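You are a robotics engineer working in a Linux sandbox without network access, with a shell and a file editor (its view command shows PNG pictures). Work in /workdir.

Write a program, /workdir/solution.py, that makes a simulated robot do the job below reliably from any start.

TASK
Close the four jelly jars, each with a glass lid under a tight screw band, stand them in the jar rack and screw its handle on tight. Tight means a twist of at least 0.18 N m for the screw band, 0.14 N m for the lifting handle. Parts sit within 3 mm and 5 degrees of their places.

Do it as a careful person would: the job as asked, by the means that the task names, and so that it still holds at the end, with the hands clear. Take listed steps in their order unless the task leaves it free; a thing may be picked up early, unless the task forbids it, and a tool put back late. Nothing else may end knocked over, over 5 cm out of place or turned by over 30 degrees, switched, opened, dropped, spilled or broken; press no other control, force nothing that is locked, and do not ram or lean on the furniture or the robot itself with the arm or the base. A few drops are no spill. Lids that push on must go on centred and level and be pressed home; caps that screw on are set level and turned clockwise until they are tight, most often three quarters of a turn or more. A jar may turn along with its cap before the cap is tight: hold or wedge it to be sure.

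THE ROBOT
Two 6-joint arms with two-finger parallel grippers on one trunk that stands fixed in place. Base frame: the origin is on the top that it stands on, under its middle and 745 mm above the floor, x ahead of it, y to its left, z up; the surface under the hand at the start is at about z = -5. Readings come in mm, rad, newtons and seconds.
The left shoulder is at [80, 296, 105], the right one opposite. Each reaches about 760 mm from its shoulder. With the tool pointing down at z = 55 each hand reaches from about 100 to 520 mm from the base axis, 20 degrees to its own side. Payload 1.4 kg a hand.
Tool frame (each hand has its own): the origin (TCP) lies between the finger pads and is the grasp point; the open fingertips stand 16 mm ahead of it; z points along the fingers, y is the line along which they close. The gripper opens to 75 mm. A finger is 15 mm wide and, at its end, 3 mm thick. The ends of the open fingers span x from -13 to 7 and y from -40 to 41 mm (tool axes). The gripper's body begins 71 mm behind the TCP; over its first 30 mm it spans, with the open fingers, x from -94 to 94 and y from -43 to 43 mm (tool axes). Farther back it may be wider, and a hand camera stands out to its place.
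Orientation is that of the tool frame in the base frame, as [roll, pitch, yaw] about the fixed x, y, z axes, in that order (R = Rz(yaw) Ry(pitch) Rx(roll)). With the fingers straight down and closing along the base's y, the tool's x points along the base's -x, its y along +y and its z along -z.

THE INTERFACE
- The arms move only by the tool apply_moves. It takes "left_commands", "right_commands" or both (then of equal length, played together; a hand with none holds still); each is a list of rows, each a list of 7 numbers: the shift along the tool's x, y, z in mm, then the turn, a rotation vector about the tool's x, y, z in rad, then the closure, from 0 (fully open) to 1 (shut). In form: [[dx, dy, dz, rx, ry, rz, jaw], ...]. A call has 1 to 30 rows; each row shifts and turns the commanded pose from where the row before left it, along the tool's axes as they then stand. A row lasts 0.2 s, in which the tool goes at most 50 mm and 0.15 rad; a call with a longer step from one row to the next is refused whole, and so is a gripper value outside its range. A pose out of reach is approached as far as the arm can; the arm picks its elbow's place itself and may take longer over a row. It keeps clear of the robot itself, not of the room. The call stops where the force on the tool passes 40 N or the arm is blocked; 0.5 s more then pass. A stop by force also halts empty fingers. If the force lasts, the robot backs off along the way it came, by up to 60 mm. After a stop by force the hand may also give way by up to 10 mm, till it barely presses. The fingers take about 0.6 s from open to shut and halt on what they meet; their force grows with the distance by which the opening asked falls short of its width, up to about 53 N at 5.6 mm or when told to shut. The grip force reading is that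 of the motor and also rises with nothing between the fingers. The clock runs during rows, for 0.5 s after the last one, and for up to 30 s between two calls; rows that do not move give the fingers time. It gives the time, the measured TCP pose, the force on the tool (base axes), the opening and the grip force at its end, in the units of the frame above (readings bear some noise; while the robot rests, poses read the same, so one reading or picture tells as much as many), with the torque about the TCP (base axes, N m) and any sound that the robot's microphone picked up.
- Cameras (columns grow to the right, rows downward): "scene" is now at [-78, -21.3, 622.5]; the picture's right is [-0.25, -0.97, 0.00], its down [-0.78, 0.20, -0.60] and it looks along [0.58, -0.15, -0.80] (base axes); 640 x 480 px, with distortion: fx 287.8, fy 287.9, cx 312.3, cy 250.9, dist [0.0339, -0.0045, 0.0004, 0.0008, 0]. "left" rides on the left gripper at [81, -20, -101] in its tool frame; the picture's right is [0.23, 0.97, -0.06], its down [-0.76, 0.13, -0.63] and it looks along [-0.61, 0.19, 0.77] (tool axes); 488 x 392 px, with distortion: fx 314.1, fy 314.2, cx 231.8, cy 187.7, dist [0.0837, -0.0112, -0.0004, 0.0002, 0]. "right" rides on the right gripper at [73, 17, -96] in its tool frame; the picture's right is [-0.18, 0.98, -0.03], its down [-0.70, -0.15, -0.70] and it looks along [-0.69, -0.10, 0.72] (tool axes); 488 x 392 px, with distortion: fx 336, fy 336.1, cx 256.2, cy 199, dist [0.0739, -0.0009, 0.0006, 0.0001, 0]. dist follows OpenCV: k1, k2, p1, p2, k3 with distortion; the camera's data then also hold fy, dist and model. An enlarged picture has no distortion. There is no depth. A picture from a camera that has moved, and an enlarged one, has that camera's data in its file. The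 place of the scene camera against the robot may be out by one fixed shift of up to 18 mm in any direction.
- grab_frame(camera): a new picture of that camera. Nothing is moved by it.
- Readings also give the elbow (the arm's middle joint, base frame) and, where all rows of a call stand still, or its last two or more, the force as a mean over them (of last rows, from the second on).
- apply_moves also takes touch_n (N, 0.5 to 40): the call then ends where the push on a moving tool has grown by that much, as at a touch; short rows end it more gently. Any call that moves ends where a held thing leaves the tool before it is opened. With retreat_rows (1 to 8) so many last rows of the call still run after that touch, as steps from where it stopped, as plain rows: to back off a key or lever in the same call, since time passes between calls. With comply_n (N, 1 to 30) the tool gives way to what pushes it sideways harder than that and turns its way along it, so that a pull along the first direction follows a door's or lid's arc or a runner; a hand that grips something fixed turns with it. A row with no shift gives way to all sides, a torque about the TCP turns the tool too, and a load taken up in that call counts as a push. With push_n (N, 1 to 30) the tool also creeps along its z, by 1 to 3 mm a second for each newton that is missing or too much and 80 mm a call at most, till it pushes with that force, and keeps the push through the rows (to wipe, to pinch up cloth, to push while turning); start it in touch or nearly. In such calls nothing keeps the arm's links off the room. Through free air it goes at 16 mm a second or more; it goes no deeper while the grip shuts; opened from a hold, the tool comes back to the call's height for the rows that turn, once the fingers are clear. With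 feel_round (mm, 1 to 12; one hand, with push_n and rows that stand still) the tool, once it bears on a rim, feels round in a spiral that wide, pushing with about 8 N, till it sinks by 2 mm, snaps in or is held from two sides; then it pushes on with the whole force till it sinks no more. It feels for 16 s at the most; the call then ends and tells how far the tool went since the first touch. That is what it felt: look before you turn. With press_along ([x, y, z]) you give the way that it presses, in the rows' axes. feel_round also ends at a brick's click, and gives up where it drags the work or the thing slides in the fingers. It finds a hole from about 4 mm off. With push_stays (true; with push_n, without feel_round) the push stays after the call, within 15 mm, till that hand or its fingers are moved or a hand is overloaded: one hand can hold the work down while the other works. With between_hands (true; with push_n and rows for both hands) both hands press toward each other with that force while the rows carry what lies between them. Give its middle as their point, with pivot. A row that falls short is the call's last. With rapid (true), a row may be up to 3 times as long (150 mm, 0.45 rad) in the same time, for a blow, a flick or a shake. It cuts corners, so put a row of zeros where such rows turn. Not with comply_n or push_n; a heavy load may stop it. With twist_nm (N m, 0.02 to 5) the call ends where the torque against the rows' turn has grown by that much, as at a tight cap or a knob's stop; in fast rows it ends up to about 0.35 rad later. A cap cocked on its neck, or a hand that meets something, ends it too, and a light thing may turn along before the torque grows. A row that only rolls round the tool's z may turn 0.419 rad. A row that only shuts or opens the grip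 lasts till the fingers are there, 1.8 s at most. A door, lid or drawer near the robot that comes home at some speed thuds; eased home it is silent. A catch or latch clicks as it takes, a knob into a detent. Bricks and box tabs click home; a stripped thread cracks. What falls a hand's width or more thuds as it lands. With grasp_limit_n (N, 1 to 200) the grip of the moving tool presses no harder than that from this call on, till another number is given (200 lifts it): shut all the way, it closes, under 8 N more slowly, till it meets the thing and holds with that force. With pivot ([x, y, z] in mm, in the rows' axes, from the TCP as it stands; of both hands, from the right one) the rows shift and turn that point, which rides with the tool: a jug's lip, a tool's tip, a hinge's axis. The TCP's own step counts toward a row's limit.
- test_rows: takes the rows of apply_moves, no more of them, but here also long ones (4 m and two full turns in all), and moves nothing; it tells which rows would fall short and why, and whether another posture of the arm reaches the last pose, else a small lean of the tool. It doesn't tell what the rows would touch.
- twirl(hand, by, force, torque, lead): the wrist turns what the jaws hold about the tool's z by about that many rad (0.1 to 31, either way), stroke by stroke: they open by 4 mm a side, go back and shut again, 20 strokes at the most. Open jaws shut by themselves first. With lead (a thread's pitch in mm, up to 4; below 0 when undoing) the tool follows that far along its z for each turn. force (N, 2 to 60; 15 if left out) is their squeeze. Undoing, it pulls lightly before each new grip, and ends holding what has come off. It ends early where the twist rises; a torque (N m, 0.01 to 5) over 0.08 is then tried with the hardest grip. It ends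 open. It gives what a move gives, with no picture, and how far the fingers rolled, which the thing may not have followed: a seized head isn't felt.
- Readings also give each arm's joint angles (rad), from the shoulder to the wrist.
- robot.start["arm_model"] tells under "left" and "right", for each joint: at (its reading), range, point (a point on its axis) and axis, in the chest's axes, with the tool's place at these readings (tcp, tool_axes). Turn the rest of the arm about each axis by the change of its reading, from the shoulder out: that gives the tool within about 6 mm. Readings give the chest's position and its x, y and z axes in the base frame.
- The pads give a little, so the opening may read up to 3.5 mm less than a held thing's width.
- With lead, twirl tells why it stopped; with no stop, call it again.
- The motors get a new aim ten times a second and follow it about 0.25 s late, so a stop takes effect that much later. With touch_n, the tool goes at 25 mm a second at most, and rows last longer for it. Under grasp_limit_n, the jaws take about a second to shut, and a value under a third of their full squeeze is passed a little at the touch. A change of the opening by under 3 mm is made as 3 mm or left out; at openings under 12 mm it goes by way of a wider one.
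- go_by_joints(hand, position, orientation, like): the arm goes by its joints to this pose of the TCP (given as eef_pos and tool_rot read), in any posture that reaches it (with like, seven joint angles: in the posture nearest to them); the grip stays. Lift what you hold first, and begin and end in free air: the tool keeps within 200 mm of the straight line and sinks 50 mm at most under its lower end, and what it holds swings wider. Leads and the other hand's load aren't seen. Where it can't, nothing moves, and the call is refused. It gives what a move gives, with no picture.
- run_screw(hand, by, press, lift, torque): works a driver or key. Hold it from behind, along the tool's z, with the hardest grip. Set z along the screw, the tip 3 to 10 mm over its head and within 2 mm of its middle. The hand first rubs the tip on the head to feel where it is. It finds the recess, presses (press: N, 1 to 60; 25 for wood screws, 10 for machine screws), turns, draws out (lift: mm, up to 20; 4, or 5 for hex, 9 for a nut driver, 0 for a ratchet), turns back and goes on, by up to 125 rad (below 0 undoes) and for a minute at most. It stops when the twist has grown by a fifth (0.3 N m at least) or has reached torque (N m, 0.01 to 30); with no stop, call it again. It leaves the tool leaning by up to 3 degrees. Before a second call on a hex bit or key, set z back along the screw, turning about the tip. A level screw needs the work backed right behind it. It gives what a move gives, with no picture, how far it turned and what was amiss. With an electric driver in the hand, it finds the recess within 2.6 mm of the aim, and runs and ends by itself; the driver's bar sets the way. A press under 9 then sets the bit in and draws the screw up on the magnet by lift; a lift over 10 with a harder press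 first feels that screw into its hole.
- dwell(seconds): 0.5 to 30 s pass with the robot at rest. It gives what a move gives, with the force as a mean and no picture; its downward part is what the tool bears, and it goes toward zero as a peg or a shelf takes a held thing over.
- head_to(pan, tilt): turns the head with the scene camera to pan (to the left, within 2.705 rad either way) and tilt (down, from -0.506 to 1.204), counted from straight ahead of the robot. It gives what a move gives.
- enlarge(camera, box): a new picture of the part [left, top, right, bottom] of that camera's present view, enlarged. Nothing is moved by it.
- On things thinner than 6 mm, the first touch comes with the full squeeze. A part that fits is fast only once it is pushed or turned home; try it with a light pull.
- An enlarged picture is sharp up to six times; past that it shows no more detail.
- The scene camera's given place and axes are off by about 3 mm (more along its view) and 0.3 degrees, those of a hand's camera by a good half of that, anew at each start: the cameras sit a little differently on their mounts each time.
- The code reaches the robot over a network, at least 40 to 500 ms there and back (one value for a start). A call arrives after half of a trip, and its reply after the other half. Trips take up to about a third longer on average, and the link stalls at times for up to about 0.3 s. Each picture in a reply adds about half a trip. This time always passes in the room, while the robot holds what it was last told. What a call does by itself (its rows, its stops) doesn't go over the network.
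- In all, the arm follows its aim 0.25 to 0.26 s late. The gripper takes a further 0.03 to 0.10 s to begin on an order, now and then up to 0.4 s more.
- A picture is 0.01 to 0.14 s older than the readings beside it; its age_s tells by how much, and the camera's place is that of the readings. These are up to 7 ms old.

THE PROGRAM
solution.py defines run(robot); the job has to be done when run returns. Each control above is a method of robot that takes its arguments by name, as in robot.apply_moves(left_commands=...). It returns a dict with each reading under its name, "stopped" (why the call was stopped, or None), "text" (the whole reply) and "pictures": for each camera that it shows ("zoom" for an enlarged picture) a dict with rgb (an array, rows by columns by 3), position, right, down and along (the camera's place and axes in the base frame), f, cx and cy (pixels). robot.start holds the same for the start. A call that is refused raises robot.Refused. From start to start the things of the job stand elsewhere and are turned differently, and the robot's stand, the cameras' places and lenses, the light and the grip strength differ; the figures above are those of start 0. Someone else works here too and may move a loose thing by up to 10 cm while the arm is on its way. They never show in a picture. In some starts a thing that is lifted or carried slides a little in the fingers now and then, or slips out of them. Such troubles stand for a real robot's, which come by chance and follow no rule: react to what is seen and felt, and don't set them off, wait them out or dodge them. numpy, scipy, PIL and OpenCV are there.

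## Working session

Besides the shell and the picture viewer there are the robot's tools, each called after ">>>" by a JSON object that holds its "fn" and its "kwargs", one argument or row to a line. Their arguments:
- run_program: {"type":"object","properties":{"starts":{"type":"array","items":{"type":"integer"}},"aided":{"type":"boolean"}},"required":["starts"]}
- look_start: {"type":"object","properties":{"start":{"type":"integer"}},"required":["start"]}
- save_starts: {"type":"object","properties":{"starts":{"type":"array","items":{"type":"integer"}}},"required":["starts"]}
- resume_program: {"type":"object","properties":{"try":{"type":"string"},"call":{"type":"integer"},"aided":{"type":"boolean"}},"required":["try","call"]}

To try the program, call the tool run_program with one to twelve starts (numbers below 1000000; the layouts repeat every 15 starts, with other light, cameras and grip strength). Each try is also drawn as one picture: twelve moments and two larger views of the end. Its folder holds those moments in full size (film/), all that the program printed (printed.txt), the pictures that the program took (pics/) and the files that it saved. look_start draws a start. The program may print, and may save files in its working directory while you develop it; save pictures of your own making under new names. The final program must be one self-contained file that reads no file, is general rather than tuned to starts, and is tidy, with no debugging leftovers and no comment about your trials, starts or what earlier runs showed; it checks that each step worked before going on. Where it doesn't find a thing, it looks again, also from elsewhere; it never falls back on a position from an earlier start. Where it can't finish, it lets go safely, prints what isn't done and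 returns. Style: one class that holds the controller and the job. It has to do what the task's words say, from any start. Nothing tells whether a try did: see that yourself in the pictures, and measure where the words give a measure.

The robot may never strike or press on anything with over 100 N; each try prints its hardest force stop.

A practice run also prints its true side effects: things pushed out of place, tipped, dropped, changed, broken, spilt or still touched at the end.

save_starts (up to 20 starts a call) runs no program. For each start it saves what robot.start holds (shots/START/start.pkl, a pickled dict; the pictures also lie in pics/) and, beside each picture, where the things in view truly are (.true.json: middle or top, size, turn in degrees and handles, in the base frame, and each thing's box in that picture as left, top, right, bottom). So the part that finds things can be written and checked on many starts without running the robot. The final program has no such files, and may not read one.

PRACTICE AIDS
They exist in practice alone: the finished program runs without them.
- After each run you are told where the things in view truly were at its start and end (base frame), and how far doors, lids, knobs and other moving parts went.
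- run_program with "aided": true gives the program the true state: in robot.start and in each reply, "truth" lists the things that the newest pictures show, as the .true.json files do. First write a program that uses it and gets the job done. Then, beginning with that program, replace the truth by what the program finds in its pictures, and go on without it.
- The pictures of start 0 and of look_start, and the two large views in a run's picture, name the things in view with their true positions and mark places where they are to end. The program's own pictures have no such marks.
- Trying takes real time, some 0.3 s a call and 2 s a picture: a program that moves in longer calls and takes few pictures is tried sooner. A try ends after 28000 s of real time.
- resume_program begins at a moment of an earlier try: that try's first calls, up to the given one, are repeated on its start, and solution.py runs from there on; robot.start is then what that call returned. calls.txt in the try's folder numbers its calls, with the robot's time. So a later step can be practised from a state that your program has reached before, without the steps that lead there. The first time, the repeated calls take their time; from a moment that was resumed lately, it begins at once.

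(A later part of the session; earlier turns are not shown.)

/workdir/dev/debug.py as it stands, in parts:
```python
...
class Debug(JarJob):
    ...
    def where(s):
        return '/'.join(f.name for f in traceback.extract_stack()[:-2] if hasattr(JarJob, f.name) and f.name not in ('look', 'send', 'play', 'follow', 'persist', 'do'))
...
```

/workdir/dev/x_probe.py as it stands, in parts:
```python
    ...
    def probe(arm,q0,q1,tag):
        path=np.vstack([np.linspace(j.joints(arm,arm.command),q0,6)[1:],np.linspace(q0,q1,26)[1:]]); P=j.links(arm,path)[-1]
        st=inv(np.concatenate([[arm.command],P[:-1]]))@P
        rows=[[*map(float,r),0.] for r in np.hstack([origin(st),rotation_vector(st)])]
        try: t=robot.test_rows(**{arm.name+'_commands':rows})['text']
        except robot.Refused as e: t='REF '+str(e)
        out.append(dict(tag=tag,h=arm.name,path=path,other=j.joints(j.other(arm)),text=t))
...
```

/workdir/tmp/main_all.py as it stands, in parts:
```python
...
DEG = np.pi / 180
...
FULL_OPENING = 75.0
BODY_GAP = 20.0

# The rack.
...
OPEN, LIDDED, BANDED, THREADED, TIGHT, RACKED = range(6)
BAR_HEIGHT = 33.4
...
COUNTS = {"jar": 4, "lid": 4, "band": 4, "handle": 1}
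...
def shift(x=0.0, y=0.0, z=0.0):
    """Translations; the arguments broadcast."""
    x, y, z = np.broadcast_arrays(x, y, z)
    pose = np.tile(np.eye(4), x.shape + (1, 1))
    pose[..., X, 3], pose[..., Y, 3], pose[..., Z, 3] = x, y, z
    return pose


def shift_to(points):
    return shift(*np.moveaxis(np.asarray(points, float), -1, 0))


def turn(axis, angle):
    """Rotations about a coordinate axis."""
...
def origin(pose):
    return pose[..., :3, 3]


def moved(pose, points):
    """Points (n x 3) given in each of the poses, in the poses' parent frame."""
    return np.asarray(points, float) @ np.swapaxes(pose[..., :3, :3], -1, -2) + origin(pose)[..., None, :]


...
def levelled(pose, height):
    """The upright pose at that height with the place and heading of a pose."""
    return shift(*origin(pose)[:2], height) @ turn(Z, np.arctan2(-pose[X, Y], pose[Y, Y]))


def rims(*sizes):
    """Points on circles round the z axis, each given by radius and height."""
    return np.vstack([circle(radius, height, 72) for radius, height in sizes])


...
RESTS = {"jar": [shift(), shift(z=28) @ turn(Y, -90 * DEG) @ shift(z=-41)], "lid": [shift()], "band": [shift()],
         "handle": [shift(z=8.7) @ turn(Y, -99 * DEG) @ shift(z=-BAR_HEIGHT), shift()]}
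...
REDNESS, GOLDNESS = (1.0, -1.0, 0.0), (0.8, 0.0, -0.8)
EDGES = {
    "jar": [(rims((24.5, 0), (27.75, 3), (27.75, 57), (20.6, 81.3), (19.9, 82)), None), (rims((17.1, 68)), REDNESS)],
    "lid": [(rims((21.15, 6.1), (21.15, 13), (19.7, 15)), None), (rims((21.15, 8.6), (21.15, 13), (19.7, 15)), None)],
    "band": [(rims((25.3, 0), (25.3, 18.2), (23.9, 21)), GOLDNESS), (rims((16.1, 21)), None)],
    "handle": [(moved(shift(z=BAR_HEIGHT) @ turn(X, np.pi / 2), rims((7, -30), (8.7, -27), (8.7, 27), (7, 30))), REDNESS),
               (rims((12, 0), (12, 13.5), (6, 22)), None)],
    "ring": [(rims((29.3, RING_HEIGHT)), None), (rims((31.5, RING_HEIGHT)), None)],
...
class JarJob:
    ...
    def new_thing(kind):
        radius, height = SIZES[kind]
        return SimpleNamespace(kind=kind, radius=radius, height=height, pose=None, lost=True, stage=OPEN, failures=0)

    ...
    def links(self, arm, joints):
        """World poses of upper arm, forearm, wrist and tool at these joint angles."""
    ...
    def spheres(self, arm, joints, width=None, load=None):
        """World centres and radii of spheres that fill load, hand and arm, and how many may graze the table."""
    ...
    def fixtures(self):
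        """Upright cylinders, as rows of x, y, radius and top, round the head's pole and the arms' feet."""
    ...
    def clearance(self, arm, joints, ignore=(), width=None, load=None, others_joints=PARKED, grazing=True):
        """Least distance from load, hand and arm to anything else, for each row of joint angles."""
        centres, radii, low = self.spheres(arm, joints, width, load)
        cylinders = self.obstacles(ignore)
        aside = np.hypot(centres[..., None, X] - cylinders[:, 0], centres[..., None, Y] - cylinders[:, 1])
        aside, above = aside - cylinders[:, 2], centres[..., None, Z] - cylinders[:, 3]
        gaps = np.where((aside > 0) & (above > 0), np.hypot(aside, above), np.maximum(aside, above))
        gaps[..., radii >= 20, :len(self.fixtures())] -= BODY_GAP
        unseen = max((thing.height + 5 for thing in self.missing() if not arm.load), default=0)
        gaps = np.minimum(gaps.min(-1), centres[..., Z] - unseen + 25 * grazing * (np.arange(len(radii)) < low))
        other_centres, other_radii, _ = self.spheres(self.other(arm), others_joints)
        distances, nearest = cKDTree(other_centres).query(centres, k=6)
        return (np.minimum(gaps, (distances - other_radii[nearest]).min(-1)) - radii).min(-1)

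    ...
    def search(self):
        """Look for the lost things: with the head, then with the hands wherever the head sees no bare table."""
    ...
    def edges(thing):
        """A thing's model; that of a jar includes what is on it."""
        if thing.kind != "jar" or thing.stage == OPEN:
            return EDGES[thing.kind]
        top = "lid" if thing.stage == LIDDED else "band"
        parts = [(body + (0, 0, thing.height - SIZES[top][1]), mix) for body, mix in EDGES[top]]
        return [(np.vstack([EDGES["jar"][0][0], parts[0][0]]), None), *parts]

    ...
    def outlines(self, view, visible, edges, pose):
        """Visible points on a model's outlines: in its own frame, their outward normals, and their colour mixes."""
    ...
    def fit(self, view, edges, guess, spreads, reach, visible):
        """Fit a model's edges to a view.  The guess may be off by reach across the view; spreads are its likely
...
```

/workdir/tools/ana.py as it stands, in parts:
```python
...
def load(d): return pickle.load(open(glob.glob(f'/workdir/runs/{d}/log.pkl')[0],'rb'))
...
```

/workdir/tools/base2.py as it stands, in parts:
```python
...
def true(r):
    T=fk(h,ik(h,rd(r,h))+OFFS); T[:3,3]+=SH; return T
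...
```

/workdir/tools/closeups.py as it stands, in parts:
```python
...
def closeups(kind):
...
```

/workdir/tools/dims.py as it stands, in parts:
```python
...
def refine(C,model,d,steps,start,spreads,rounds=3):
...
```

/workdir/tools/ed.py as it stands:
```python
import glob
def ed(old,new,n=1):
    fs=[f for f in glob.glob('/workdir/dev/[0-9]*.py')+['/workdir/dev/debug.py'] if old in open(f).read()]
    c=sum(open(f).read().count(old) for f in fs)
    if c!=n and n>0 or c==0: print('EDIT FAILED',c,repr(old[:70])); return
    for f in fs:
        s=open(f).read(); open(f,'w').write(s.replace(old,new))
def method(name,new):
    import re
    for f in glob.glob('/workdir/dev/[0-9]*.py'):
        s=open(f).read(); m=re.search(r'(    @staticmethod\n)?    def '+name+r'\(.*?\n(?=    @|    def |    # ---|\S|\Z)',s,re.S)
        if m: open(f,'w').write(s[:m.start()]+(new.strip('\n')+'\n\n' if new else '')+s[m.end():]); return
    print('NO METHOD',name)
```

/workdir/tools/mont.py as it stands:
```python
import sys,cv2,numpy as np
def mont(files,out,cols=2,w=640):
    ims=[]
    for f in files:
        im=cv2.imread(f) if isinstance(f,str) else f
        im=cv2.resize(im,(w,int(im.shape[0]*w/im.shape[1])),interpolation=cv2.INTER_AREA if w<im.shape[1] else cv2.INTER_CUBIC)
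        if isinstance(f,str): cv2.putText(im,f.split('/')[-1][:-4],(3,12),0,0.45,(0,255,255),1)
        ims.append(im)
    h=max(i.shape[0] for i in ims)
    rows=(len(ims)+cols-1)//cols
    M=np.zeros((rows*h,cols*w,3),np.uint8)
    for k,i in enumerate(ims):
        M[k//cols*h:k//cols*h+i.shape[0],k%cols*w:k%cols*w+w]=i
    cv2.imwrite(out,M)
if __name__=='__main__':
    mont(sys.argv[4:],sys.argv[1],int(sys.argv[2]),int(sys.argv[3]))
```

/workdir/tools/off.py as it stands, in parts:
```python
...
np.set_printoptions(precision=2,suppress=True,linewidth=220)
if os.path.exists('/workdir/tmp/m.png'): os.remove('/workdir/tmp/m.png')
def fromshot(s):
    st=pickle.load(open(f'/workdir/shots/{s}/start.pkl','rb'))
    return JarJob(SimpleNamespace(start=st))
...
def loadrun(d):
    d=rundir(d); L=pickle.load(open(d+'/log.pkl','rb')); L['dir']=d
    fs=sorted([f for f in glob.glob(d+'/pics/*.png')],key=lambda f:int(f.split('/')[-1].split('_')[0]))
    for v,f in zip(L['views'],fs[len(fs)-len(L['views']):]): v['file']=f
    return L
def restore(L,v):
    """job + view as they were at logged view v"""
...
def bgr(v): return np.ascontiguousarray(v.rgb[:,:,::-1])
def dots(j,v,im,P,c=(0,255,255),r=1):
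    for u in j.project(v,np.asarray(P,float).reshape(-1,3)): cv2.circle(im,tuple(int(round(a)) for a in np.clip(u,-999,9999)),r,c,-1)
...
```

```bash
cd /workdir/tools && cat > probe6.py <<'E'
from off import *
import re,collections
from scipy.optimize import differential_evolution as de
O=pickle.load(open('/workdir/runs/020_start44/probe.pkl','rb')); j=fromshot(14); j.rack=shift(2000,0,0); j.things=[]
for o in O: o['ok']=not re.search(r'\b12\b',o['text'].split('(')[0]); o['a']=j.arms[o['h']=='right']; o['g']=j.clearance(o['a'],o['q'][None])[0]
if __name__=='__main__':
  for key,G in itertools.groupby(O,key=lambda o:(o['k'],o['kind'],o['xy'])):
    G=list(G); ok=[o['g'] for o in G if o['ok']]; no=[o['g'] for o in G if not o['ok']]
    print(key,len(ok),len(no),'ok gaps',np.percentile(ok,[0,100]).round() if ok else '','refused',np.percentile(no,[0,100]).round() if no else '')
  for key in [(151,363),(158,-290)]:
    for o in sorted([o for o in O if o['xy']==key and (o['ok'] or o['g']>-8)],key=lambda o:o['q'][5]): print(int(o['ok']),o['q'],round(o['g']),j.links(o['a'],o['q'])[-1][:3,2])
E
python probe6.py
```

```text
(1, 'lid', (170.0, -217.0)) 29 16 ok gaps [-27.  26.] refused [-34.  14.]
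(2, 'band', (102.0, 171.0)) 11 34 ok gaps [-13.  20.] refused [-29.   1.]
(3, 'jar', (169.0, 197.0)) 41 4 ok gaps [-18.  29.] refused [-39. -16.]
(4, 'lid', (145.0, -406.0)) 14 31 ok gaps [-27.  21.] refused [-35.  12.]
(5, 'jar', (114.0, -51.0)) 38 7 ok gaps [-28.  29.] refused [-31.   3.]
(5, 'band', (118.0, -432.0)) 12 33 ok gaps [-27.  15.] refused [-32.   5.]
(6, 'band', (118.0, 49.0)) 39 6 ok gaps [-19.  25.] refused [-32.   5.]
(7, 'band', (91.0, -74.0)) 31 14 ok gaps [-11.  23.] refused [-30.   4.]
(8, 'jar', (213.0, 293.0)) 42 3 ok gaps [-30.  33.] refused [-38. -18.]
(8, 'lid', (98.0, -16.0)) 19 26 ok gaps [-26.  24.] refused [-36.   2.]
(8, 'lid', (158.0, -290.0)) 7 38 ok gaps [-28.  -2.] refused [-32.  -5.]
(9, 'band', (17.0, -450.0)) 11 34 ok gaps [-11.  14.] refused [-29.   8.]
(10, 'band', (82.0, 107.0)) 32 13 ok gaps [-14.  25.] refused [-33.  11.]
(11, 'jar', (71.0, -105.0)) 37 8 ok gaps [-36.  28.] refused [-37.  -4.]
(12, 'jar', (140.0, 425.0)) 41 4 ok gaps [-28.  29.] refused [-38. -11.]
(12, 'lid', (147.0, 234.0)) 11 56 ok gaps [-27.  10.] refused [-35.  -0.]
(13, 'jar', (43.0, -103.0)) 32 13 ok gaps [-18.  18.] refused [-33.   4.]
(14, 'jar', (151.0, 363.0)) 13 57 ok gaps [-27.  13.] refused [-32.   8.]
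(14, 'band', (146.0, -240.0)) 8 52 ok gaps [-28.   4.] refused [-27.   1.]
0 [-0.08 -0.43  2.53  1.16  1.7  -0.86] -3 [-0.12  0.12 -0.98]
0 [-0.31 -0.52  2.53  1.13  1.57 -0.83] -4 [-0. -0. -1.]
0 [ 0.04 -0.27  2.5   1.17  1.8  -0.71] 1 [-0.24  0.24 -0.94]
1 [-0.37 -0.49  2.51  1.11  1.57 -0.63] -26 [ 0.  0. -1.]
1 [-0.08 -0.19  2.44  1.18  1.77 -0.57] -9 [-0.3   0.17 -0.94]
1 [-0.27 -0.31  2.46  1.15  1.66 -0.52] -27 [-0.17  0.04 -0.98]
1 [-0.2  -0.13  2.4   1.19  1.72 -0.44] -17 [-0.33  0.09 -0.94]
1 [-0.69 -0.04  2.32  1.21  1.54  0.09] -17 [-0.24 -0.24 -0.94]
1 [-0.81 -0.06  2.34  1.2   1.49  0.22] -9 [-0.17 -0.3  -0.94]
1 [-0.78 -0.25  2.42  1.14  1.52  0.26] -25 [-0.09 -0.15 -0.98]
1 [-0.94 -0.1   2.37  1.2   1.45  0.35] 2 [-0.09 -0.33 -0.94]
1 [-0.88 -0.28  2.44  1.14  1.5   0.42] -8 [-0.04 -0.17 -0.98]
1 [-1.06 -0.15  2.41  1.19  1.4   0.49] 13 [ 0.   -0.34 -0.94]
1 [-0.8  -0.47  2.5   1.1   1.57  0.51] -10 [ 0.  0. -1.]
1 [-0.98 -0.33  2.47  1.15  1.47  0.59] 9 [ 0.   -0.17 -0.98]
1 [-0.68 -0.65  2.57  1.08  1.67  0.62] -8 [ 0.04  0.17 -0.98]
0 [-1.18 -0.22  2.46  1.18  1.36  0.63] 8 [ 0.09 -0.33 -0.94]
0 [-0.87 -0.5   2.52  1.12  1.57  0.7 ] 2 [ 0.  0. -1.]
0 [-1.07 -0.39  2.5   1.15  1.45  0.75] 4 [ 0.04 -0.17 -0.98]
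0 [-1.3  -0.31  2.52  1.17  1.32  0.77] 0 [ 0.17 -0.3  -0.94]
0 [-0.92 -0.54  2.54  1.14  1.57  0.91] -5 [ 0.  0. -1.]
0 [-1.16 -0.47  2.55  1.17  1.43  0.93] -5 [ 0.09 -0.15 -0.98]
1 [ 0.72 -0.17  2.56  1.05  1.76 -0.56] -19 [-0.09 -0.33 -0.94]
1 [-0.22 -0.05  2.46  1.07  1.47  0.29] -22 [-0.3   0.17 -0.94]
1 [-0.17 -0.26  2.55  1.02  1.51  0.35] -28 [-0.15  0.09 -0.98]
1 [-0.35 -0.1   2.5   1.06  1.43  0.41] -9 [-0.24  0.24 -0.94]
1 [-0.09 -0.48  2.62  1.    1.57  0.44] -25 [ 0. -0. -1.]
1 [-0.27 -0.3   2.57  1.02  1.49  0.5 ] -9 [-0.12  0.12 -0.98]
1 [-0.48 -0.16  2.55  1.05  1.39  0.54] -2 [-0.17  0.3  -0.94]
0 [-0.38 -0.36  2.61  1.03  1.46  0.66] -5 [-0.09  0.15 -0.98]
```

```bash
cd /workdir/tools && cat > probe7.py <<'E'
from probe6 import *
from scipy.optimize import minimize
S=[(o['a'],o['q']) for o in O]; ok=np.array([o['ok'] for o in O])
C=np.array([j.spheres(a,q)[0][:39] for a,q in S]); U=np.array([inv(j.links(a,q)[0]) for a,q in S]); L=np.einsum('nij,nkj->nki',U[:,:3,:3],C)+U[:,None,:3,3]
r=j.spheres(*S[0])[1][:39]; grp=np.array([0]*22+[1,1,2,2,3,3,4,4,5,6,6]+[7]*6)
def cyl(x,y,R,top):
    a=np.hypot(C[...,0]-x,abs(C[...,1])-y)-R; b=C[...,2]-top; return np.where((a>0)&(b>0),np.hypot(a,b),np.maximum(a,b))-r
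names=['pole','foot','col','plate','upper']
G=np.stack([cyl(-22,0,34,250),cyl(0,0,58,48),cyl(65,300,55,160),np.min([cyl(69,300+d,26,22) for d in(-88,-52,52,88)],0),np.hypot(np.hypot(L[...,0],L[...,1]),np.minimum(L[...,2],0)+np.maximum(L[...,2]-200,0))-r-40])
F=np.stack([G[:,:,grp==k].min(2) for k in range(8)],2).transpose(1,0,2)  # n, obstacle, group
print('groups: finger body-75 body-44 body-13 cyl cam stalk wrist/fore'); 
for i,n in enumerate(names): print(n,'min accepted',np.percentile(F[ok,i],0.3,axis=0).round())
lim=np.percentile(F[ok],0.3,axis=0); M=(F<lim-0.5)[~ok]; print('explained',M.any((1,2)).mean())
left=np.ones(len(M),bool)
for _ in range(9):
    c=M[left].sum(0); i,k=np.unravel_index(c.argmax(),c.shape); print(names[i],k,lim[i,k].round(),c.max()); left&=~M[:,i,k]
E
python probe7.py
```

```text
groups: finger body-75 body-44 body-13 cyl cam stalk wrist/fore
pole min accepted [19. 11. 40. 37. 21. -7. 20. -2.]
foot min accepted [-6. 29. 33. 31. 58. 15. 33. 87.]
col min accepted [ 0. 28. 24. 13. 12. -8.  6. 51.]
plate min accepted [  1.  65.  65.  54.  92.  25.  54. 129.]
upper min accepted [12. 30. 25. 14. 33. -5. 16.  5.]
explained 0.8730512249443207
upper 0 12.0 197
plate 0 1.0 60
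pole 2 40.0 39
plate 4 92.0 27
upper 5 -5.0 19
upper 6 16.0 15
foot 0 -6.0 14
plate 2 65.0 5
col 1 28.0 4
```

```bash
cd /workdir/tools && cat > probe8.py <<'E'
from probe6 import *
S=[(o['a'],o['q']) for o in O]; ok=np.array([o['ok'] for o in O])
T=np.array([j.links(a,q)[-1] for a,q in S]); C=np.array([j.spheres(a,q)[0][:39] for a,q in S]); r=j.spheres(*S[0])[1][:39]
SH=np.array([origin(j.links(a,q)[0]) for a,q in S])
def cyl(C,r,x,y,R,top):
    a=np.hypot(C[...,0]-x,abs(C[...,1])-y)-R; b=C[...,2]-top; return (np.where((a>0)&(b>0),np.hypot(a,b),np.maximum(a,b))-r).min(-1)
g0=np.min([cyl(C,r,-22,0,34,250),cyl(C,r,0,0,58,48),cyl(C,r,65,300,55,160)]+[cyl(C,r,69+e,300+d,26,22) for d in(-88,-52,52,88) for e in (0,-33)],0)
def extra(p):
    E=moved(T,[(p[0],p[1],p[2]),(p[0],-p[1],p[2])]); return np.min([cyl(E,p[3],-22,0,34,250),cyl(E,p[3],0,0,58,48),cyl(E,p[3],p[4],300,p[5],160)],0)
def cost(p): g=np.minimum(g0+5,extra(p)); return np.log1p(np.exp(np.clip(np.where(ok,-g,g)/3,-9,6))).sum()
f=de(cost,[(-70,20),(0,70),(-110,0),(10,60),(50,90),(40,80)],seed=0,maxiter=150,tol=1e-3); print(f.x.round(),f.fun)
for g in (g0,np.minimum(g0,extra(f.x))):
    print([(lo,int((ok&m).sum()),int((~ok&m).sum())) for lo in range(-10,30,5) for m in [(g>=lo)&(g<lo+5)]])
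    print([(key[0],round(max(g[i] for i in I)),int(ok[max(I,key=lambda i:g[i])])) for key,I in itertools.groupby(range(len(O)),key=lambda i:(O[i]['k'],O[i]['xy'])) for I in [list(I)]])
E
python probe8.py
```

```text
[-35.  21. -77.  60.  50.  66.] 249.94023008938527
[(-10, 20, 100), (-5, 19, 69), (0, 30, 40), (5, 70, 33), (10, 75, 15), (15, 72, 5), (20, 55, 1), (25, 47, 0)]
[(1, 42, 1), (2, 27, 1), (3, 49, 1), (4, 35, 1), (5, 48, 1), (5, 26, 1), (6, 62, 1), (7, 51, 1), (8, 53, 1), (8, 28, 1), (8, 5, 1), (9, 34, 1), (10, 35, 1), (11, 45, 1), (12, 36, 1), (12, 18, 1), (13, 32, 1), (14, 18, 1), (14, 12, 1)]
[(-10, 25, 87), (-5, 36, 66), (0, 45, 19), (5, 96, 9), (10, 71, 3), (15, 73, 1), (20, 33, 0), (25, 32, 0)]
[(1, 42, 1), (2, 27, 1), (3, 49, 1), (4, 35, 1), (5, 45, 1), (5, 26, 1), (6, 52, 1), (7, 39, 1), (8, 53, 1), (8, 24, 1), (8, 5, 1), (9, 34, 1), (10, 34, 1), (11, 40, 1), (12, 31, 1), (12, 18, 1), (13, 32, 1), (14, 18, 1), (14, 12, 1)]
```

```bash
cd /workdir/tools && cat > fits.py <<'E'
"""fits.py run call[,call..] : draw the best logged fit of those pictures"""
from off import *
def drawfit(L,v,f=None,size=420):
    j,w=restore(L,v); f=f or max(v['fits'],key=lambda f:f['score']); im=bgr(w); vis=np.unpackbits(f['visible'])[:im.shape[0]*im.shape[1]].reshape(im.shape[:2]).astype(np.float32)
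    im[vis==0]=im[vis==0]*.6+np.array((70,0,0)); E=[(b.astype(float),m) for b,m in f['edges']]
    try: dots(j,w,im,moved(f['pose'],j.outlines(w,vis,E,f['pose'])[0]),(0,255,255),2)
    except Exception as e: print(e)
    im=cv2.resize(im,(size,int(size*.8)),interpolation=cv2.INTER_AREA); cv2.putText(im,f"{L['dir'][-9:]} {v['n']} {f['score']:.2f}",(3,14),0,.5,(255,0,255),1); return im
def sheet(ims,cols=3):
    while len(ims)%cols: ims.append(ims[0]*0)
    cv2.imwrite('/workdir/tmp/m.png',np.vstack([np.hstack(ims[i:i+cols]) for i in range(0,len(ims),cols)]))
if __name__=='__main__':
    ims=[]
    for a in sys.argv[1:]:
        d,ns=a.split(':'); L=loadrun(d)
        for v in L['views']:
            if str(v['n']) in ns.split(','): ims.append(drawfit(L,v) if 'fits' in v else cv2.resize(cv2.imread(v['file']),(420,336),interpolation=cv2.INTER_AREA))
    sheet(ims,min(3,len(ims)))
E
python fits.py 018_start46:64,73 017_start46:126,87,110 017_start51:148
```

```text
(no output)
```

View /workdir/tmp/m.png

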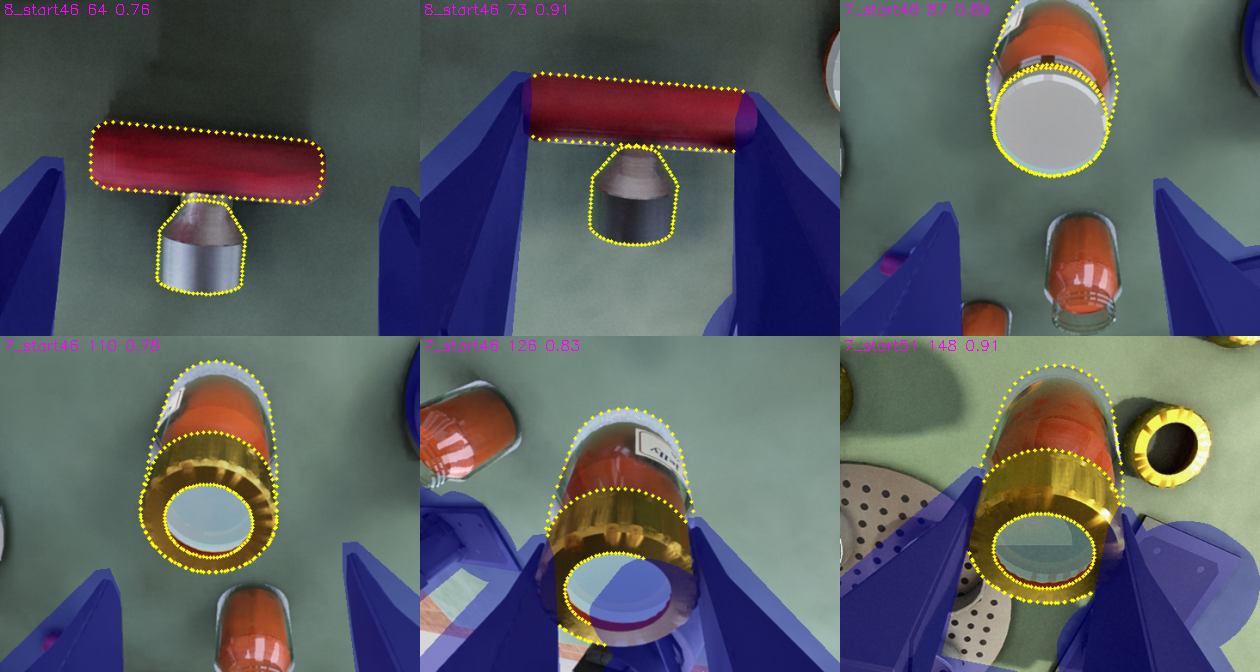

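```bash
cd /workdir/tools && cat > mv.py <<'E'
"""mv.py run first last : readings of moves"""
from off import *
L=loadrun(sys.argv[1]); j,_=restore(L,L['views'][-1]); np.set_printoptions(precision=1)
for m in L['moves']:
    if int(sys.argv[2])<=m['n']<=int(sys.argv[3]):
        a=j.arms[m['h']=='right']; T=j.links(a,m['q'])[-1]; print(m['n'],m['h'][0],m['where'][-24:],origin(T),'lag',origin(m['got'])-origin(m['cmd']),(m['q']-m['qc'])[3:]/DEG,'F',m['F'],'T',m['T'],m['w'],'z',T[:3,2].round(2).tolist())
E
python mv.py 018_start46 62 75; python - <<'E'
from off import *
L=loadrun('018_start46'); print(L['state']['arms'][0].load_pose@shift(z=33.4), L['state']['scene_lift'])
E
```

```text
62 r survey/park/travel [ 326.7 -302.5  493.4] lag [ 1.  -0.7  0. ] [-0.2 -0.3  0.3] F [0.0, 1.0, 2.7] T [0.07, 0.05, -0.03] 74.9 z [1.0, -0.0, 0.06]
63 l /take_hold/locate/travel [328.3  80.6  45.5] lag [1.8 0.  0.8] [-0.2 -0.2 -0.1] F [0.7, -0.2, -0.1] T [0.0, 0.01, 0.04] 74.9 z [0.2, 0.15, -0.97]
65 l te/pick/take_hold/travel [322.4  80.5  45.4] lag [ 1.8  1.  -0.5] [-0.6 -0.2 -0.8] F [1.6, -2.2, 0.4] T [0.03, -0.01, -0.01] 74.9 z [0.2, 0.15, -0.97]
66 l ake_hold/settle/straight [327.9  84.9  13.9] lag [ 0.2 -0.1  2.8] [ 0.9 -0.1  0.1] F [-1.0, -4.2, 8.0] T [0.24, 0.36, 0.17] 74.9 z [0.19, 0.16, -0.97]
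67 l ake_hold/settle/straight [327.2  85.1  13.5] lag [-0.5  0.1  2.5] [0.1 0.5 0.3] F [-3.9, -6.0, 15.1] T [0.43, 0.55, 0.25] 74.9 z [0.21, 0.16, -0.97]
68 l ake_hold/settle/straight [327.5  85.5  13. ] lag [-0.2  0.5  1.9] [ 0.3  0.2 -0.1] F [-6.4, -4.0, 17.9] T [0.36, 0.62, 0.24] 74.9 z [0.2, 0.16, -0.97]
69 l ake_hold/settle/straight [327.6  85.4  12.5] lag [-0.1  0.4  1.4] [ 0.5  0.3 -0. ] F [-8.0, -3.6, 21.0] T [0.55, 0.72, 0.36] 74.9 z [0.2, 0.16, -0.97]
70 l /grasp/grasp/set_fingers [327.6  86.5  12.2] lag [-0.1  1.5  1.1] [ 0.5  0.4 -0.1] F [-6.2, -7.2, 20.7] T [0.5, 0.57, 0.26] 59.2 z [0.2, 0.16, -0.97]
71 l ocate/pick/lift/straight [328.4  87.2  20.9] lag [ 0.8  0.5 -9.3] [-2.  -0.5 -0.3] F [-0.7, -0.2, -1.1] T [-0.03, -0.03, 0.0] 59.2 z [0.19, 0.16, -0.97]
72 l relocate/set_down/travel [ 139.1 -140.1   32.5] lag [ 0.7 -0.2 -4.1] [-0.7 -0.7 -0.4] F [-0.1, 7.8, 1.3] T [-0.17, 0.22, -0.08] 59.2 z [0.25, 0.01, -0.97]
74 l locate/set_down/straight [ 138.9 -140.8   30. ] lag [ 2.9 -1.   2.6] [-0.2  0.3  0.1] F [0.3, 0.1, 6.6] T [-0.38, 0.48, -0.16] 59.2 z [0.24, -0.0, -0.97]
75 l ate/set_down/press/press [ 138.9 -140.8   30. ] lag [ 2.9 -1.   2.6] [-0.2  0.3  0.1] F [-1.1, 0.2, 5.6] T [-0.41, 0.49, -0.18] 59.2 z [0.24, -0.0, -0.97]
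[[ 0.39  0.01  0.92  1.3 ]
 [-0.01  1.   -0.01  0.31]
 [-0.92 -0.    0.39 11.42]
 [ 0.    0.    0.    1.  ]] -5.918077008588057
```

```bash
cd /workdir/tools && cat closeups.py dims.py | head -70; grep -h 'fit take_stock.*handle' ../runs/01[678]*/log.txt | awk '$0 ~ /\] 0\.[789]/' | cut -c1-130
```

```text
from off import *
SIGHT=pickle.load(open('/workdir/tmp/sight.pkl','rb')); CAL={}
def closeups(kind):
    out=[]
    for d in sorted(glob.glob('/workdir/runs/01[45]_start*')):
        L=loadrun(d.split('/')[-1])
        for v in L['views']:
            if v['where']!='' : continue
            j,w=restore(L,v)
            k=(d[-2:],w.arm.name)
            if k not in CAL:
                S=[x for x in SIGHT if (x['name'],x['h'])==k][0]['S']; j.fit_arm(w.arm,[(x['read'],shift_to(-.004*origin(x['rack']))@x['rack']) for x in S]); CAL[k]=w.arm.offsets,w.arm.foot,w.arm.mount
            w.arm.offsets,w.arm.foot,w.arm.mount=CAL[k]; j.place_camera(w,w.arm)
            t=min(j.things,key=lambda t:norm(j.middle(t)-v['point']))
            if t.kind!=kind: continue
            T=[x for x in v['truth'] if kindof(x)==kind]
            if not T: continue
            x=min(T,key=lambda x:norm(np.array(x['centre'][:2])-v['point'][:2]))
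            R=[x for vv in L['views'] for x in vv['truth'] if kindof(x)=='rack'][0]
            off=np.append(origin(j.rack)[:2]-R['centre'][:2],-R['foot_top_z'][0])
            c=np.array(x['centre'])+off
            if norm(c[:2]-v['point'][:2])>25: continue
            out.append(SimpleNamespace(j=j,w=w,t=t,true=c,x=x,name=d[-2:],vis=j.unhidden(w)))
    return out
def draw(c,edges,pose,col=(0,255,255),im=None):
    im=bgr(c.w) if im is None else im
    p,_,_=c.j.outlines(c.w,c.vis,edges,pose); dots(c.j,c.w,im,moved(pose,p),col,0); return im
def sheet(ims,cols,scale=1):
    ims=list(ims)+[ims[0]*0]*(-len(ims)%cols)
    m=np.vstack([np.hstack(ims[i:i+cols]) for i in range(0,len(ims),cols)])
    cv2.imwrite('/workdir/tmp/m.png',cv2.resize(m,None,fx=scale,fy=scale,interpolation=cv2.INTER_AREA))
from closeups import *
def response(c,ed,p):
    if not hasattr(c,'im'): c.im=c.j.log_colours(c.w,.9)
    pts,n,m=c.j.outlines(c.w,c.vis,ed,p)
    if not len(pts): return 0
    s=c.j.edge_strength(c.im,c.j.project(c.w,moved(p,pts))[:,None],n,m)
    return (s/(s+.1)).mean()
def refine(C,model,d,steps,start,spreads,rounds=3):
    d=np.array(d,float)
    for it in range(rounds):
        E=[]
        for c in C:
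            c.p,c.s=c.j.fit(c.w,model(d),start(c),np.array(spreads),3,c.vis)
            E.append([*(origin(c.p)-origin(start(c))),c.s])
        E=np.array(E); print(np.median(E,0),E.std(0),d,flush=True)
        if it==rounds-1: break
        for k,st in enumerate(steps):
            if not st: continue
            o=np.arange(-4,5)*st/(1+it/2); r=[np.mean([response(c,model(d+np.eye(len(d))[k]*x),c.p) for c in C]) for x in o]
            d[k]+=o[np.argmax(r)]
    return d,E
[30 27]  fit take_stock [330.6 547.2   3.8] d [-0.8 10.1 -6.9] [-0.1  0.   3. ] 0.80 handle[329, 544, 7]y-138t99
[30 24]  fit take_stock [334.9  87.3   3.7] d [ 3.   1.1 -7. ] [-0.  -0.6  2.4] 0.85 handle[328, 82, 6]y129t99
[30 24]  fit take_stock [334.9  87.3   3.7] d [ 3.2  0.4 -6.9] [ -0.   -0.5 -11.6] 0.83 handle[328, 82, 6]y129t99
[29 24]  fit take_stock [335.   87.5   3.6] d [ 2.9  1.  -7. ] [ 0.  -0.5  2.6] 0.85 handle[328, 82, 6]y129t99
[29 24]  fit take_stock [335.   87.5   3.5] d [ 3.   0.4 -7.1] [ -0.   -0.5 -11.4] 0.86 handle[328, 82, 6]y129t99
[29 26]  fit take_stock [250.8 549.6   4.8] d [ 9.6 -0.8 -5.8] [-0.   0.3 -3.6] 0.72 handle[248, 547, 6]y-4t99
[29 27]  fit take_stock [ 429.3 -134.5    1.2] d [ 9.3 -4.5 -9.4] [-0.   0.5  8.6] 0.85 handle[444, -119, 10]y-81t99
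[29 27]  fit take_stock [ 429.2 -134.4    1.3] d [10.  -2.1 -9.3] [-0.   0.5 22.5] 0.85 handle[444, -119, 10]y-81t99
[29 27]  fit take_stock [ 429.4 -134.5    1.3] d [ 8.  -6.6 -9.4] [ 0.1  0.5 -5.3] 0.86 handle[444, -119, 10]y-81t99
[31 26]  fit take_stock [265.7 446.7   3.9] d [ 2.4  3.4 -6.7] [ 0.1  0.2 -4.6] 0.88 handle[284, 442, 5]y-95t99
[31 26]  fit take_stock [265.6 446.5   4.2] d [ 1.4  3.6 -6.4] [0.  0.2 9.4] 0.88 handle[284, 442, 5]y-95t99
[31 26]  fit take_stock [265.7 446.7   4. ] d [ 3.1  2.7 -6.7] [  0.1   0.2 -18.6] 0.88 handle[284, 442, 5]y-95t99
[31 26]  fit take_stock [264.3 444.8   6.6] d [-0.8 -1.5 -4.1] [0.2 0.1 2.3] 0.78 handle[284, 442, 5]y-95t99
[31 26]  fit take_stock [264.3 444.6   6.8] d [-1.1 -1.2 -3.9] [  0.2   0.  -11.7] 0.79 handle[284, 442, 5]y-95t99
[30 24]  fit take_stock [335.3  87.5   3.2] d [ 2.6  1.2 -7.5] [ 0.1 -0.6  2.4] 0.87 handle[328, 82, 6]y129t99
[30 24]  fit take_stock [335.1  87.5   3.5] d [ 2.9  0.4 -7.1] [  0.   -0.6 -11.6] 0.86 handle[328, 82, 6]y129t99
```

```bash
cd /workdir/tools && cat > t2.py <<'E'
from closeups import *
for kind in COUNTS:
    R=[]
    for c in closeups(kind)[:40]:
        t=c.j.new_thing(kind); P=turn(Z,(c.x['yaw']+90)*DEG)@RESTS[kind][0]; g=shift(*(c.true-origin(P@shift(z=t.height/2)))[:2])@P
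        mid=origin(g@shift(z=t.height/2)); st=levelled(shift_to(mid),mid[2]); E=[(moved(inv(st)@g,b),m) for b,m in EDGES[kind]]
        p,s=c.j.fit(c.w,E,st,np.array((8,8,10,.4,.4,10*(kind=='handle'))),6,c.vis)
        cam=origin(c.w.pose)
        if s>.6: R.append((p[2,3]-mid[2],(cam[2]-p[2,3])/(cam[2]-mid[2]),s))
    R=np.array(R); print(kind,len(R),np.median(R,0).round(4).tolist(),R.std(0))
E
python t2.py
```

```text
jar 40 [-1.3315, 1.0078, 0.7361] [0.75 0.   0.04]
lid 36 [-0.3417, 1.0027, 0.9896] [1.79 0.01 0.03]
band 37 [0.2208, 0.9982, 0.9583] [1.87 0.01 0.02]
handle 32 [-2.7315, 1.0236, 0.8542] [1.84 0.01 0.05]
```

```bash
cd /workdir/tools && cat > t3.py <<'E'
from dims import *
C=closeups('handle'); print(C[0].x)
def model(d):
    E=[(moved(shift(z=BAR_HEIGHT) @ turn(X, np.pi / 2), rims((d[0], -d[1]), (d[2], -d[3]), (d[2], d[3]), (d[0], d[1]))), REDNESS),(rims((d[4], d[5]), (d[4], d[6]), (d[7], 24)), None)]
    return [(moved(shift(20.7,0,-10.7)@RESTS['handle'][0]@shift(),b)-(origin(RESTS['handle'][0])[0],0,0),m) for b,m in E]
def start(c): return shift(*c.true[:2],10.7)@turn(Z,(c.x['yaw']+90)*DEG)
for c in C: c.s0=c.j.fit(c.w,model([7,30,8.7,27,12,0,13.5,5]),start(c),np.array((8,8,.01,.01,.01,10)),7,c.vis)[0]
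d,E=refine(C,model,[6.8,29.2,8.5,26.5,11.7,.8,14,5],[.4,.1,.08,.5,.1,.2,.3,.3],lambda c:c.s0,(5,5,.01,.01,.01,5),4)
refine(C,model,d,[],lambda c:c.s0,(5,5,10,.4,.4,5),1)
E
python t3.py
```

```text
{'name': 'lifting handle', 'centre': [313.0, 178.0, 9.0], 'size': [60.0, 24.0, 42.0], 'yaw': -77.0, 'tilt': 99, 'foot_top_z': [-6.0, 24.0]}
[-0.22 -0.03  0.    0.78] [0.31 0.29 0.   0.07] [ 6.8 29.2  8.5 26.5 11.7  0.8 14.   5. ]
[-0.26  0.04  0.    0.86] [0.31 0.32 0.   0.08] [ 7.2 29.3  8.5 26.5 11.7  1.2 14.3  4.7]
[-0.19  0.04  0.    0.84] [0.3  0.31 0.   0.08] [ 7.2  29.3   8.5  26.5  11.77  1.2  14.3   4.7 ]
[-0.19  0.03  0.    0.84] [0.3  0.31 0.   0.08] [ 7.   29.4   8.5  26.5  11.77  1.2  14.3   4.7 ]
[-0.22 -0.24  0.15  0.88] [0.79 0.69 1.47 0.05] [ 7.   29.4   8.5  26.5  11.77  1.2  14.3   4.7 ]
```

```bash
cd /workdir/tools && python - <<'E'
from ed import *
ed("rims((7, -30), (8.7, -27), (8.7, 27), (7, 30))","rims((7, -29.4), (8.5, -26.5), (8.5, 26.5), (7, 29.4))")
ed("rims((12, 0), (12, 13.5), (6, 22))","rims((11.8, 1.2), (11.8, 14.3), (4.7, 24))")
ed("rims((24.5, 0), (27.75, 3), (27.75, 57), (20.6, 81.3), (19.9, 82)), None), (rims((17.1, 68))","rims((24.3, 0.3), (27.55, 3.3), (27.55, 57), (20.5, 81), (19.8, 81.7)), None), (rims((17, 68))")
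ed("        gaps[..., radii >= 20, :len(self.fixtures())] -= BODY_GAP\n","")
ed("BODY_GAP = 20.0\n","")
E
cat > t4.py <<'E'
from closeups import *
H={OPEN:82.,LIDDED:91.,BANDED:100.}
def scores(j,w,xy):
    out=[]
    for st,h in H.items():
        t=j.new_thing('jar'); t.stage,t.height=st,h
        p,s=j.fit(w,j.edges(t),shift(*xy),np.array((8,8,3,.4,.4,0)),12,w.visible); out+=[s,p[2,3]]
    return out
R=np.array([scores(c.j,c.w,c.true[:2]) for c in closeups('jar')[:60:2]]); print('open',np.percentile(R,[0,50,100],axis=0))
for d in ('017_start46','017_start51'):
    L=loadrun(d)
    for v in L['views']:
        if 'fits' in v and len(v['fits'][0]['edges'][0][0])>=360 and 'check' not in v['where']:
            j,w=restore(L,v); print(v['n'],v['name'],len(v['fits'][0]['edges']),np.array(scores(j,w,origin(v['fits'][0]['pose'])[:2])))
E
python t4.py
```

```text
open [[  0.62  -1.44   0.65 -12.47   0.22 -15.23]
 [  0.74  -0.19   0.75  -8.69   0.31  -7.75]
 [  0.83   2.5    0.87  -6.32   0.4    4.25]]
18 scene 2 [  0.69   3.16   0.69 -13.7    0.32  -4.78]
19 scene 2 [ 0.67  2.93  0.69 -0.4   0.28 -3.17]
20 scene 2 [  0.72   5.2    0.62 -10.66   0.41  -6.42]
21 scene 2 [ 0.7   1.29  0.72 -0.02  0.26 -2.05]
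75 right 2 [ 0.75 -0.59  0.7  -9.22  0.2   1.64]
87 right 3 [ 0.45  4.85  0.89 -0.95  0.27 -8.56]
98 right 3 [ 0.47  4.62  0.82 -0.4   0.22 -8.8 ]
110 right 3 [0.22 3.76 0.46 5.75 0.79 0.  ]
112 right 3 [ 0.33  2.14  0.61 -0.67  0.79 -0.63]
18 scene 2 [ 0.28 -0.6   0.62  0.3   0.3  -0.69]
19 scene 2 [ 0.47 -2.05  0.74  0.73  0.66  2.29]
20 scene 2 [ 0.13 -2.68  0.29 -3.7   0.18 -2.64]
72 scene 2 [0.6  3.22 0.57 0.14 0.49 1.01]
73 scene 2 [ 0.26  2.37  0.51  2.07  0.28 -3.22]
76 left 2 [ 0.7  -5.95  0.74 -4.21  0.47  1.24]
80 left 2 [ 0.59 -2.61  0.67 -2.04  0.3  -0.36]
83 left 2 [ 0.72  5.84  0.77 -4.39  0.41 -4.77]
96 left 2 [ 0.59 -1.48  0.77 -7.32  0.29 -3.29]
108 left 3 [ 0.46  4.73  0.9  -0.23  0.27 -8.4 ]
119 left 3 [ 0.42  4.11  0.77 -3.13  0.23 -2.17]
131 left 3 [0.36 1.35 0.56 4.91 0.88 0.12]
133 left 3 [ 0.33  1.81  0.75 -0.42  0.86  0.25]
```

```bash
cd /workdir/tools && cat > t5.py <<'E'
from dims import *
C=closeups('jar')[::2]
def model(d): return [(rims((24.3, 0.3), (27.55, 3.3), (27.55, 57), (d[0], d[1])), None), (rims((17, 68)), REDNESS),(rims((d[2],d[3])),None)]
for start in ([20.5,81,20.6,81],[20.5,81,17.5,82]):
    d,E=refine(C,model,start,[.15,0,.2,.3],lambda c:shift(*c.true[:2]),(8,8,3,.4,.4,0),3)
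d,E=refine(C,lambda d:EDGES['jar'],start,[],lambda c:shift(*c.true[:2]),(8,8,3,.4,.4,0),1)
L=loadrun('017_start51')
for v in L['views']:
    if v['n'] in (18,19,20,72,73,76,80,83,96):
        j,w=restore(L,v); g=shift(*origin(v['fits'][0]['guess'])[:2]); print(v['n'],[(origin(p).round(1).tolist(),round(float(s),2)) for p,s in [j.fit(w,e,g,np.array((8,8,3,.4,.4,0)),12,w.visible) for e in (EDGES['jar'],model([20.5,81,20.6,81]))]])
E
python t5.py; python fits.py 017_start51:18,19,72,76,83,96
```

```text
[-0.54  1.61  0.03  0.74] [1.45 1.1  1.47 0.05] [20.5 81.  20.6 81. ]
[-0.54  1.61  0.03  0.74] [1.45 1.1  1.47 0.05] [20.5 81.  20.6 81. ]
[-0.51  1.59 -0.04  0.74] [1.57 1.1  1.52 0.05] [20.4 81.  20.6 80.8]
[-0.88  1.5   1.14  0.73] [1.35 1.13 1.29 0.04] [20.5 81.  17.5 82. ]
[-0.49  1.57  0.79  0.76] [1.35 1.09 1.21 0.04] [20.2 81.  17.7 82. ]
[-0.46  1.55  0.4   0.76] [1.35 1.1  1.14 0.03] [20.2  81.   17.83 82.  ]
[-0.43  1.57 -0.29  0.74] [1.48 1.12 0.89 0.05] [20.5 81.  17.5 82. ]
18 [([246.0, 612.3, 0.4], 0.28), ([249.8, 597.2, -3.1], 0.33)]
19 [([261.2, 630.9, 3.5], 0.58), ([266.5, 639.8, -5.6], 0.54)]
20 [([211.7, 499.7, -2.7], 0.16), ([225.8, 508.0, -1.4], 0.12)]
72 [([176.0, 724.9, 0.2], 0.57), ([175.5, 723.7, 1.3], 0.56)]
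73 [([164.9, 694.2, 3.9], 0.25), ([166.2, 685.3, 1.1], 0.34)]
76 [([48.1, 586.6, -0.1], 0.72), ([48.2, 586.6, 0.5], 0.73)]
80 [([172.7, 730.1, 4.4], 0.68), ([177.4, 734.3, -1.5], 0.66)]
83 [([123.0, 825.4, 5.9], 0.71), ([123.5, 825.4, 2.4], 0.71)]
96 [([48.9, 588.7, -1.5], 0.6), ([48.9, 588.6, -1.4], 0.68)]
```

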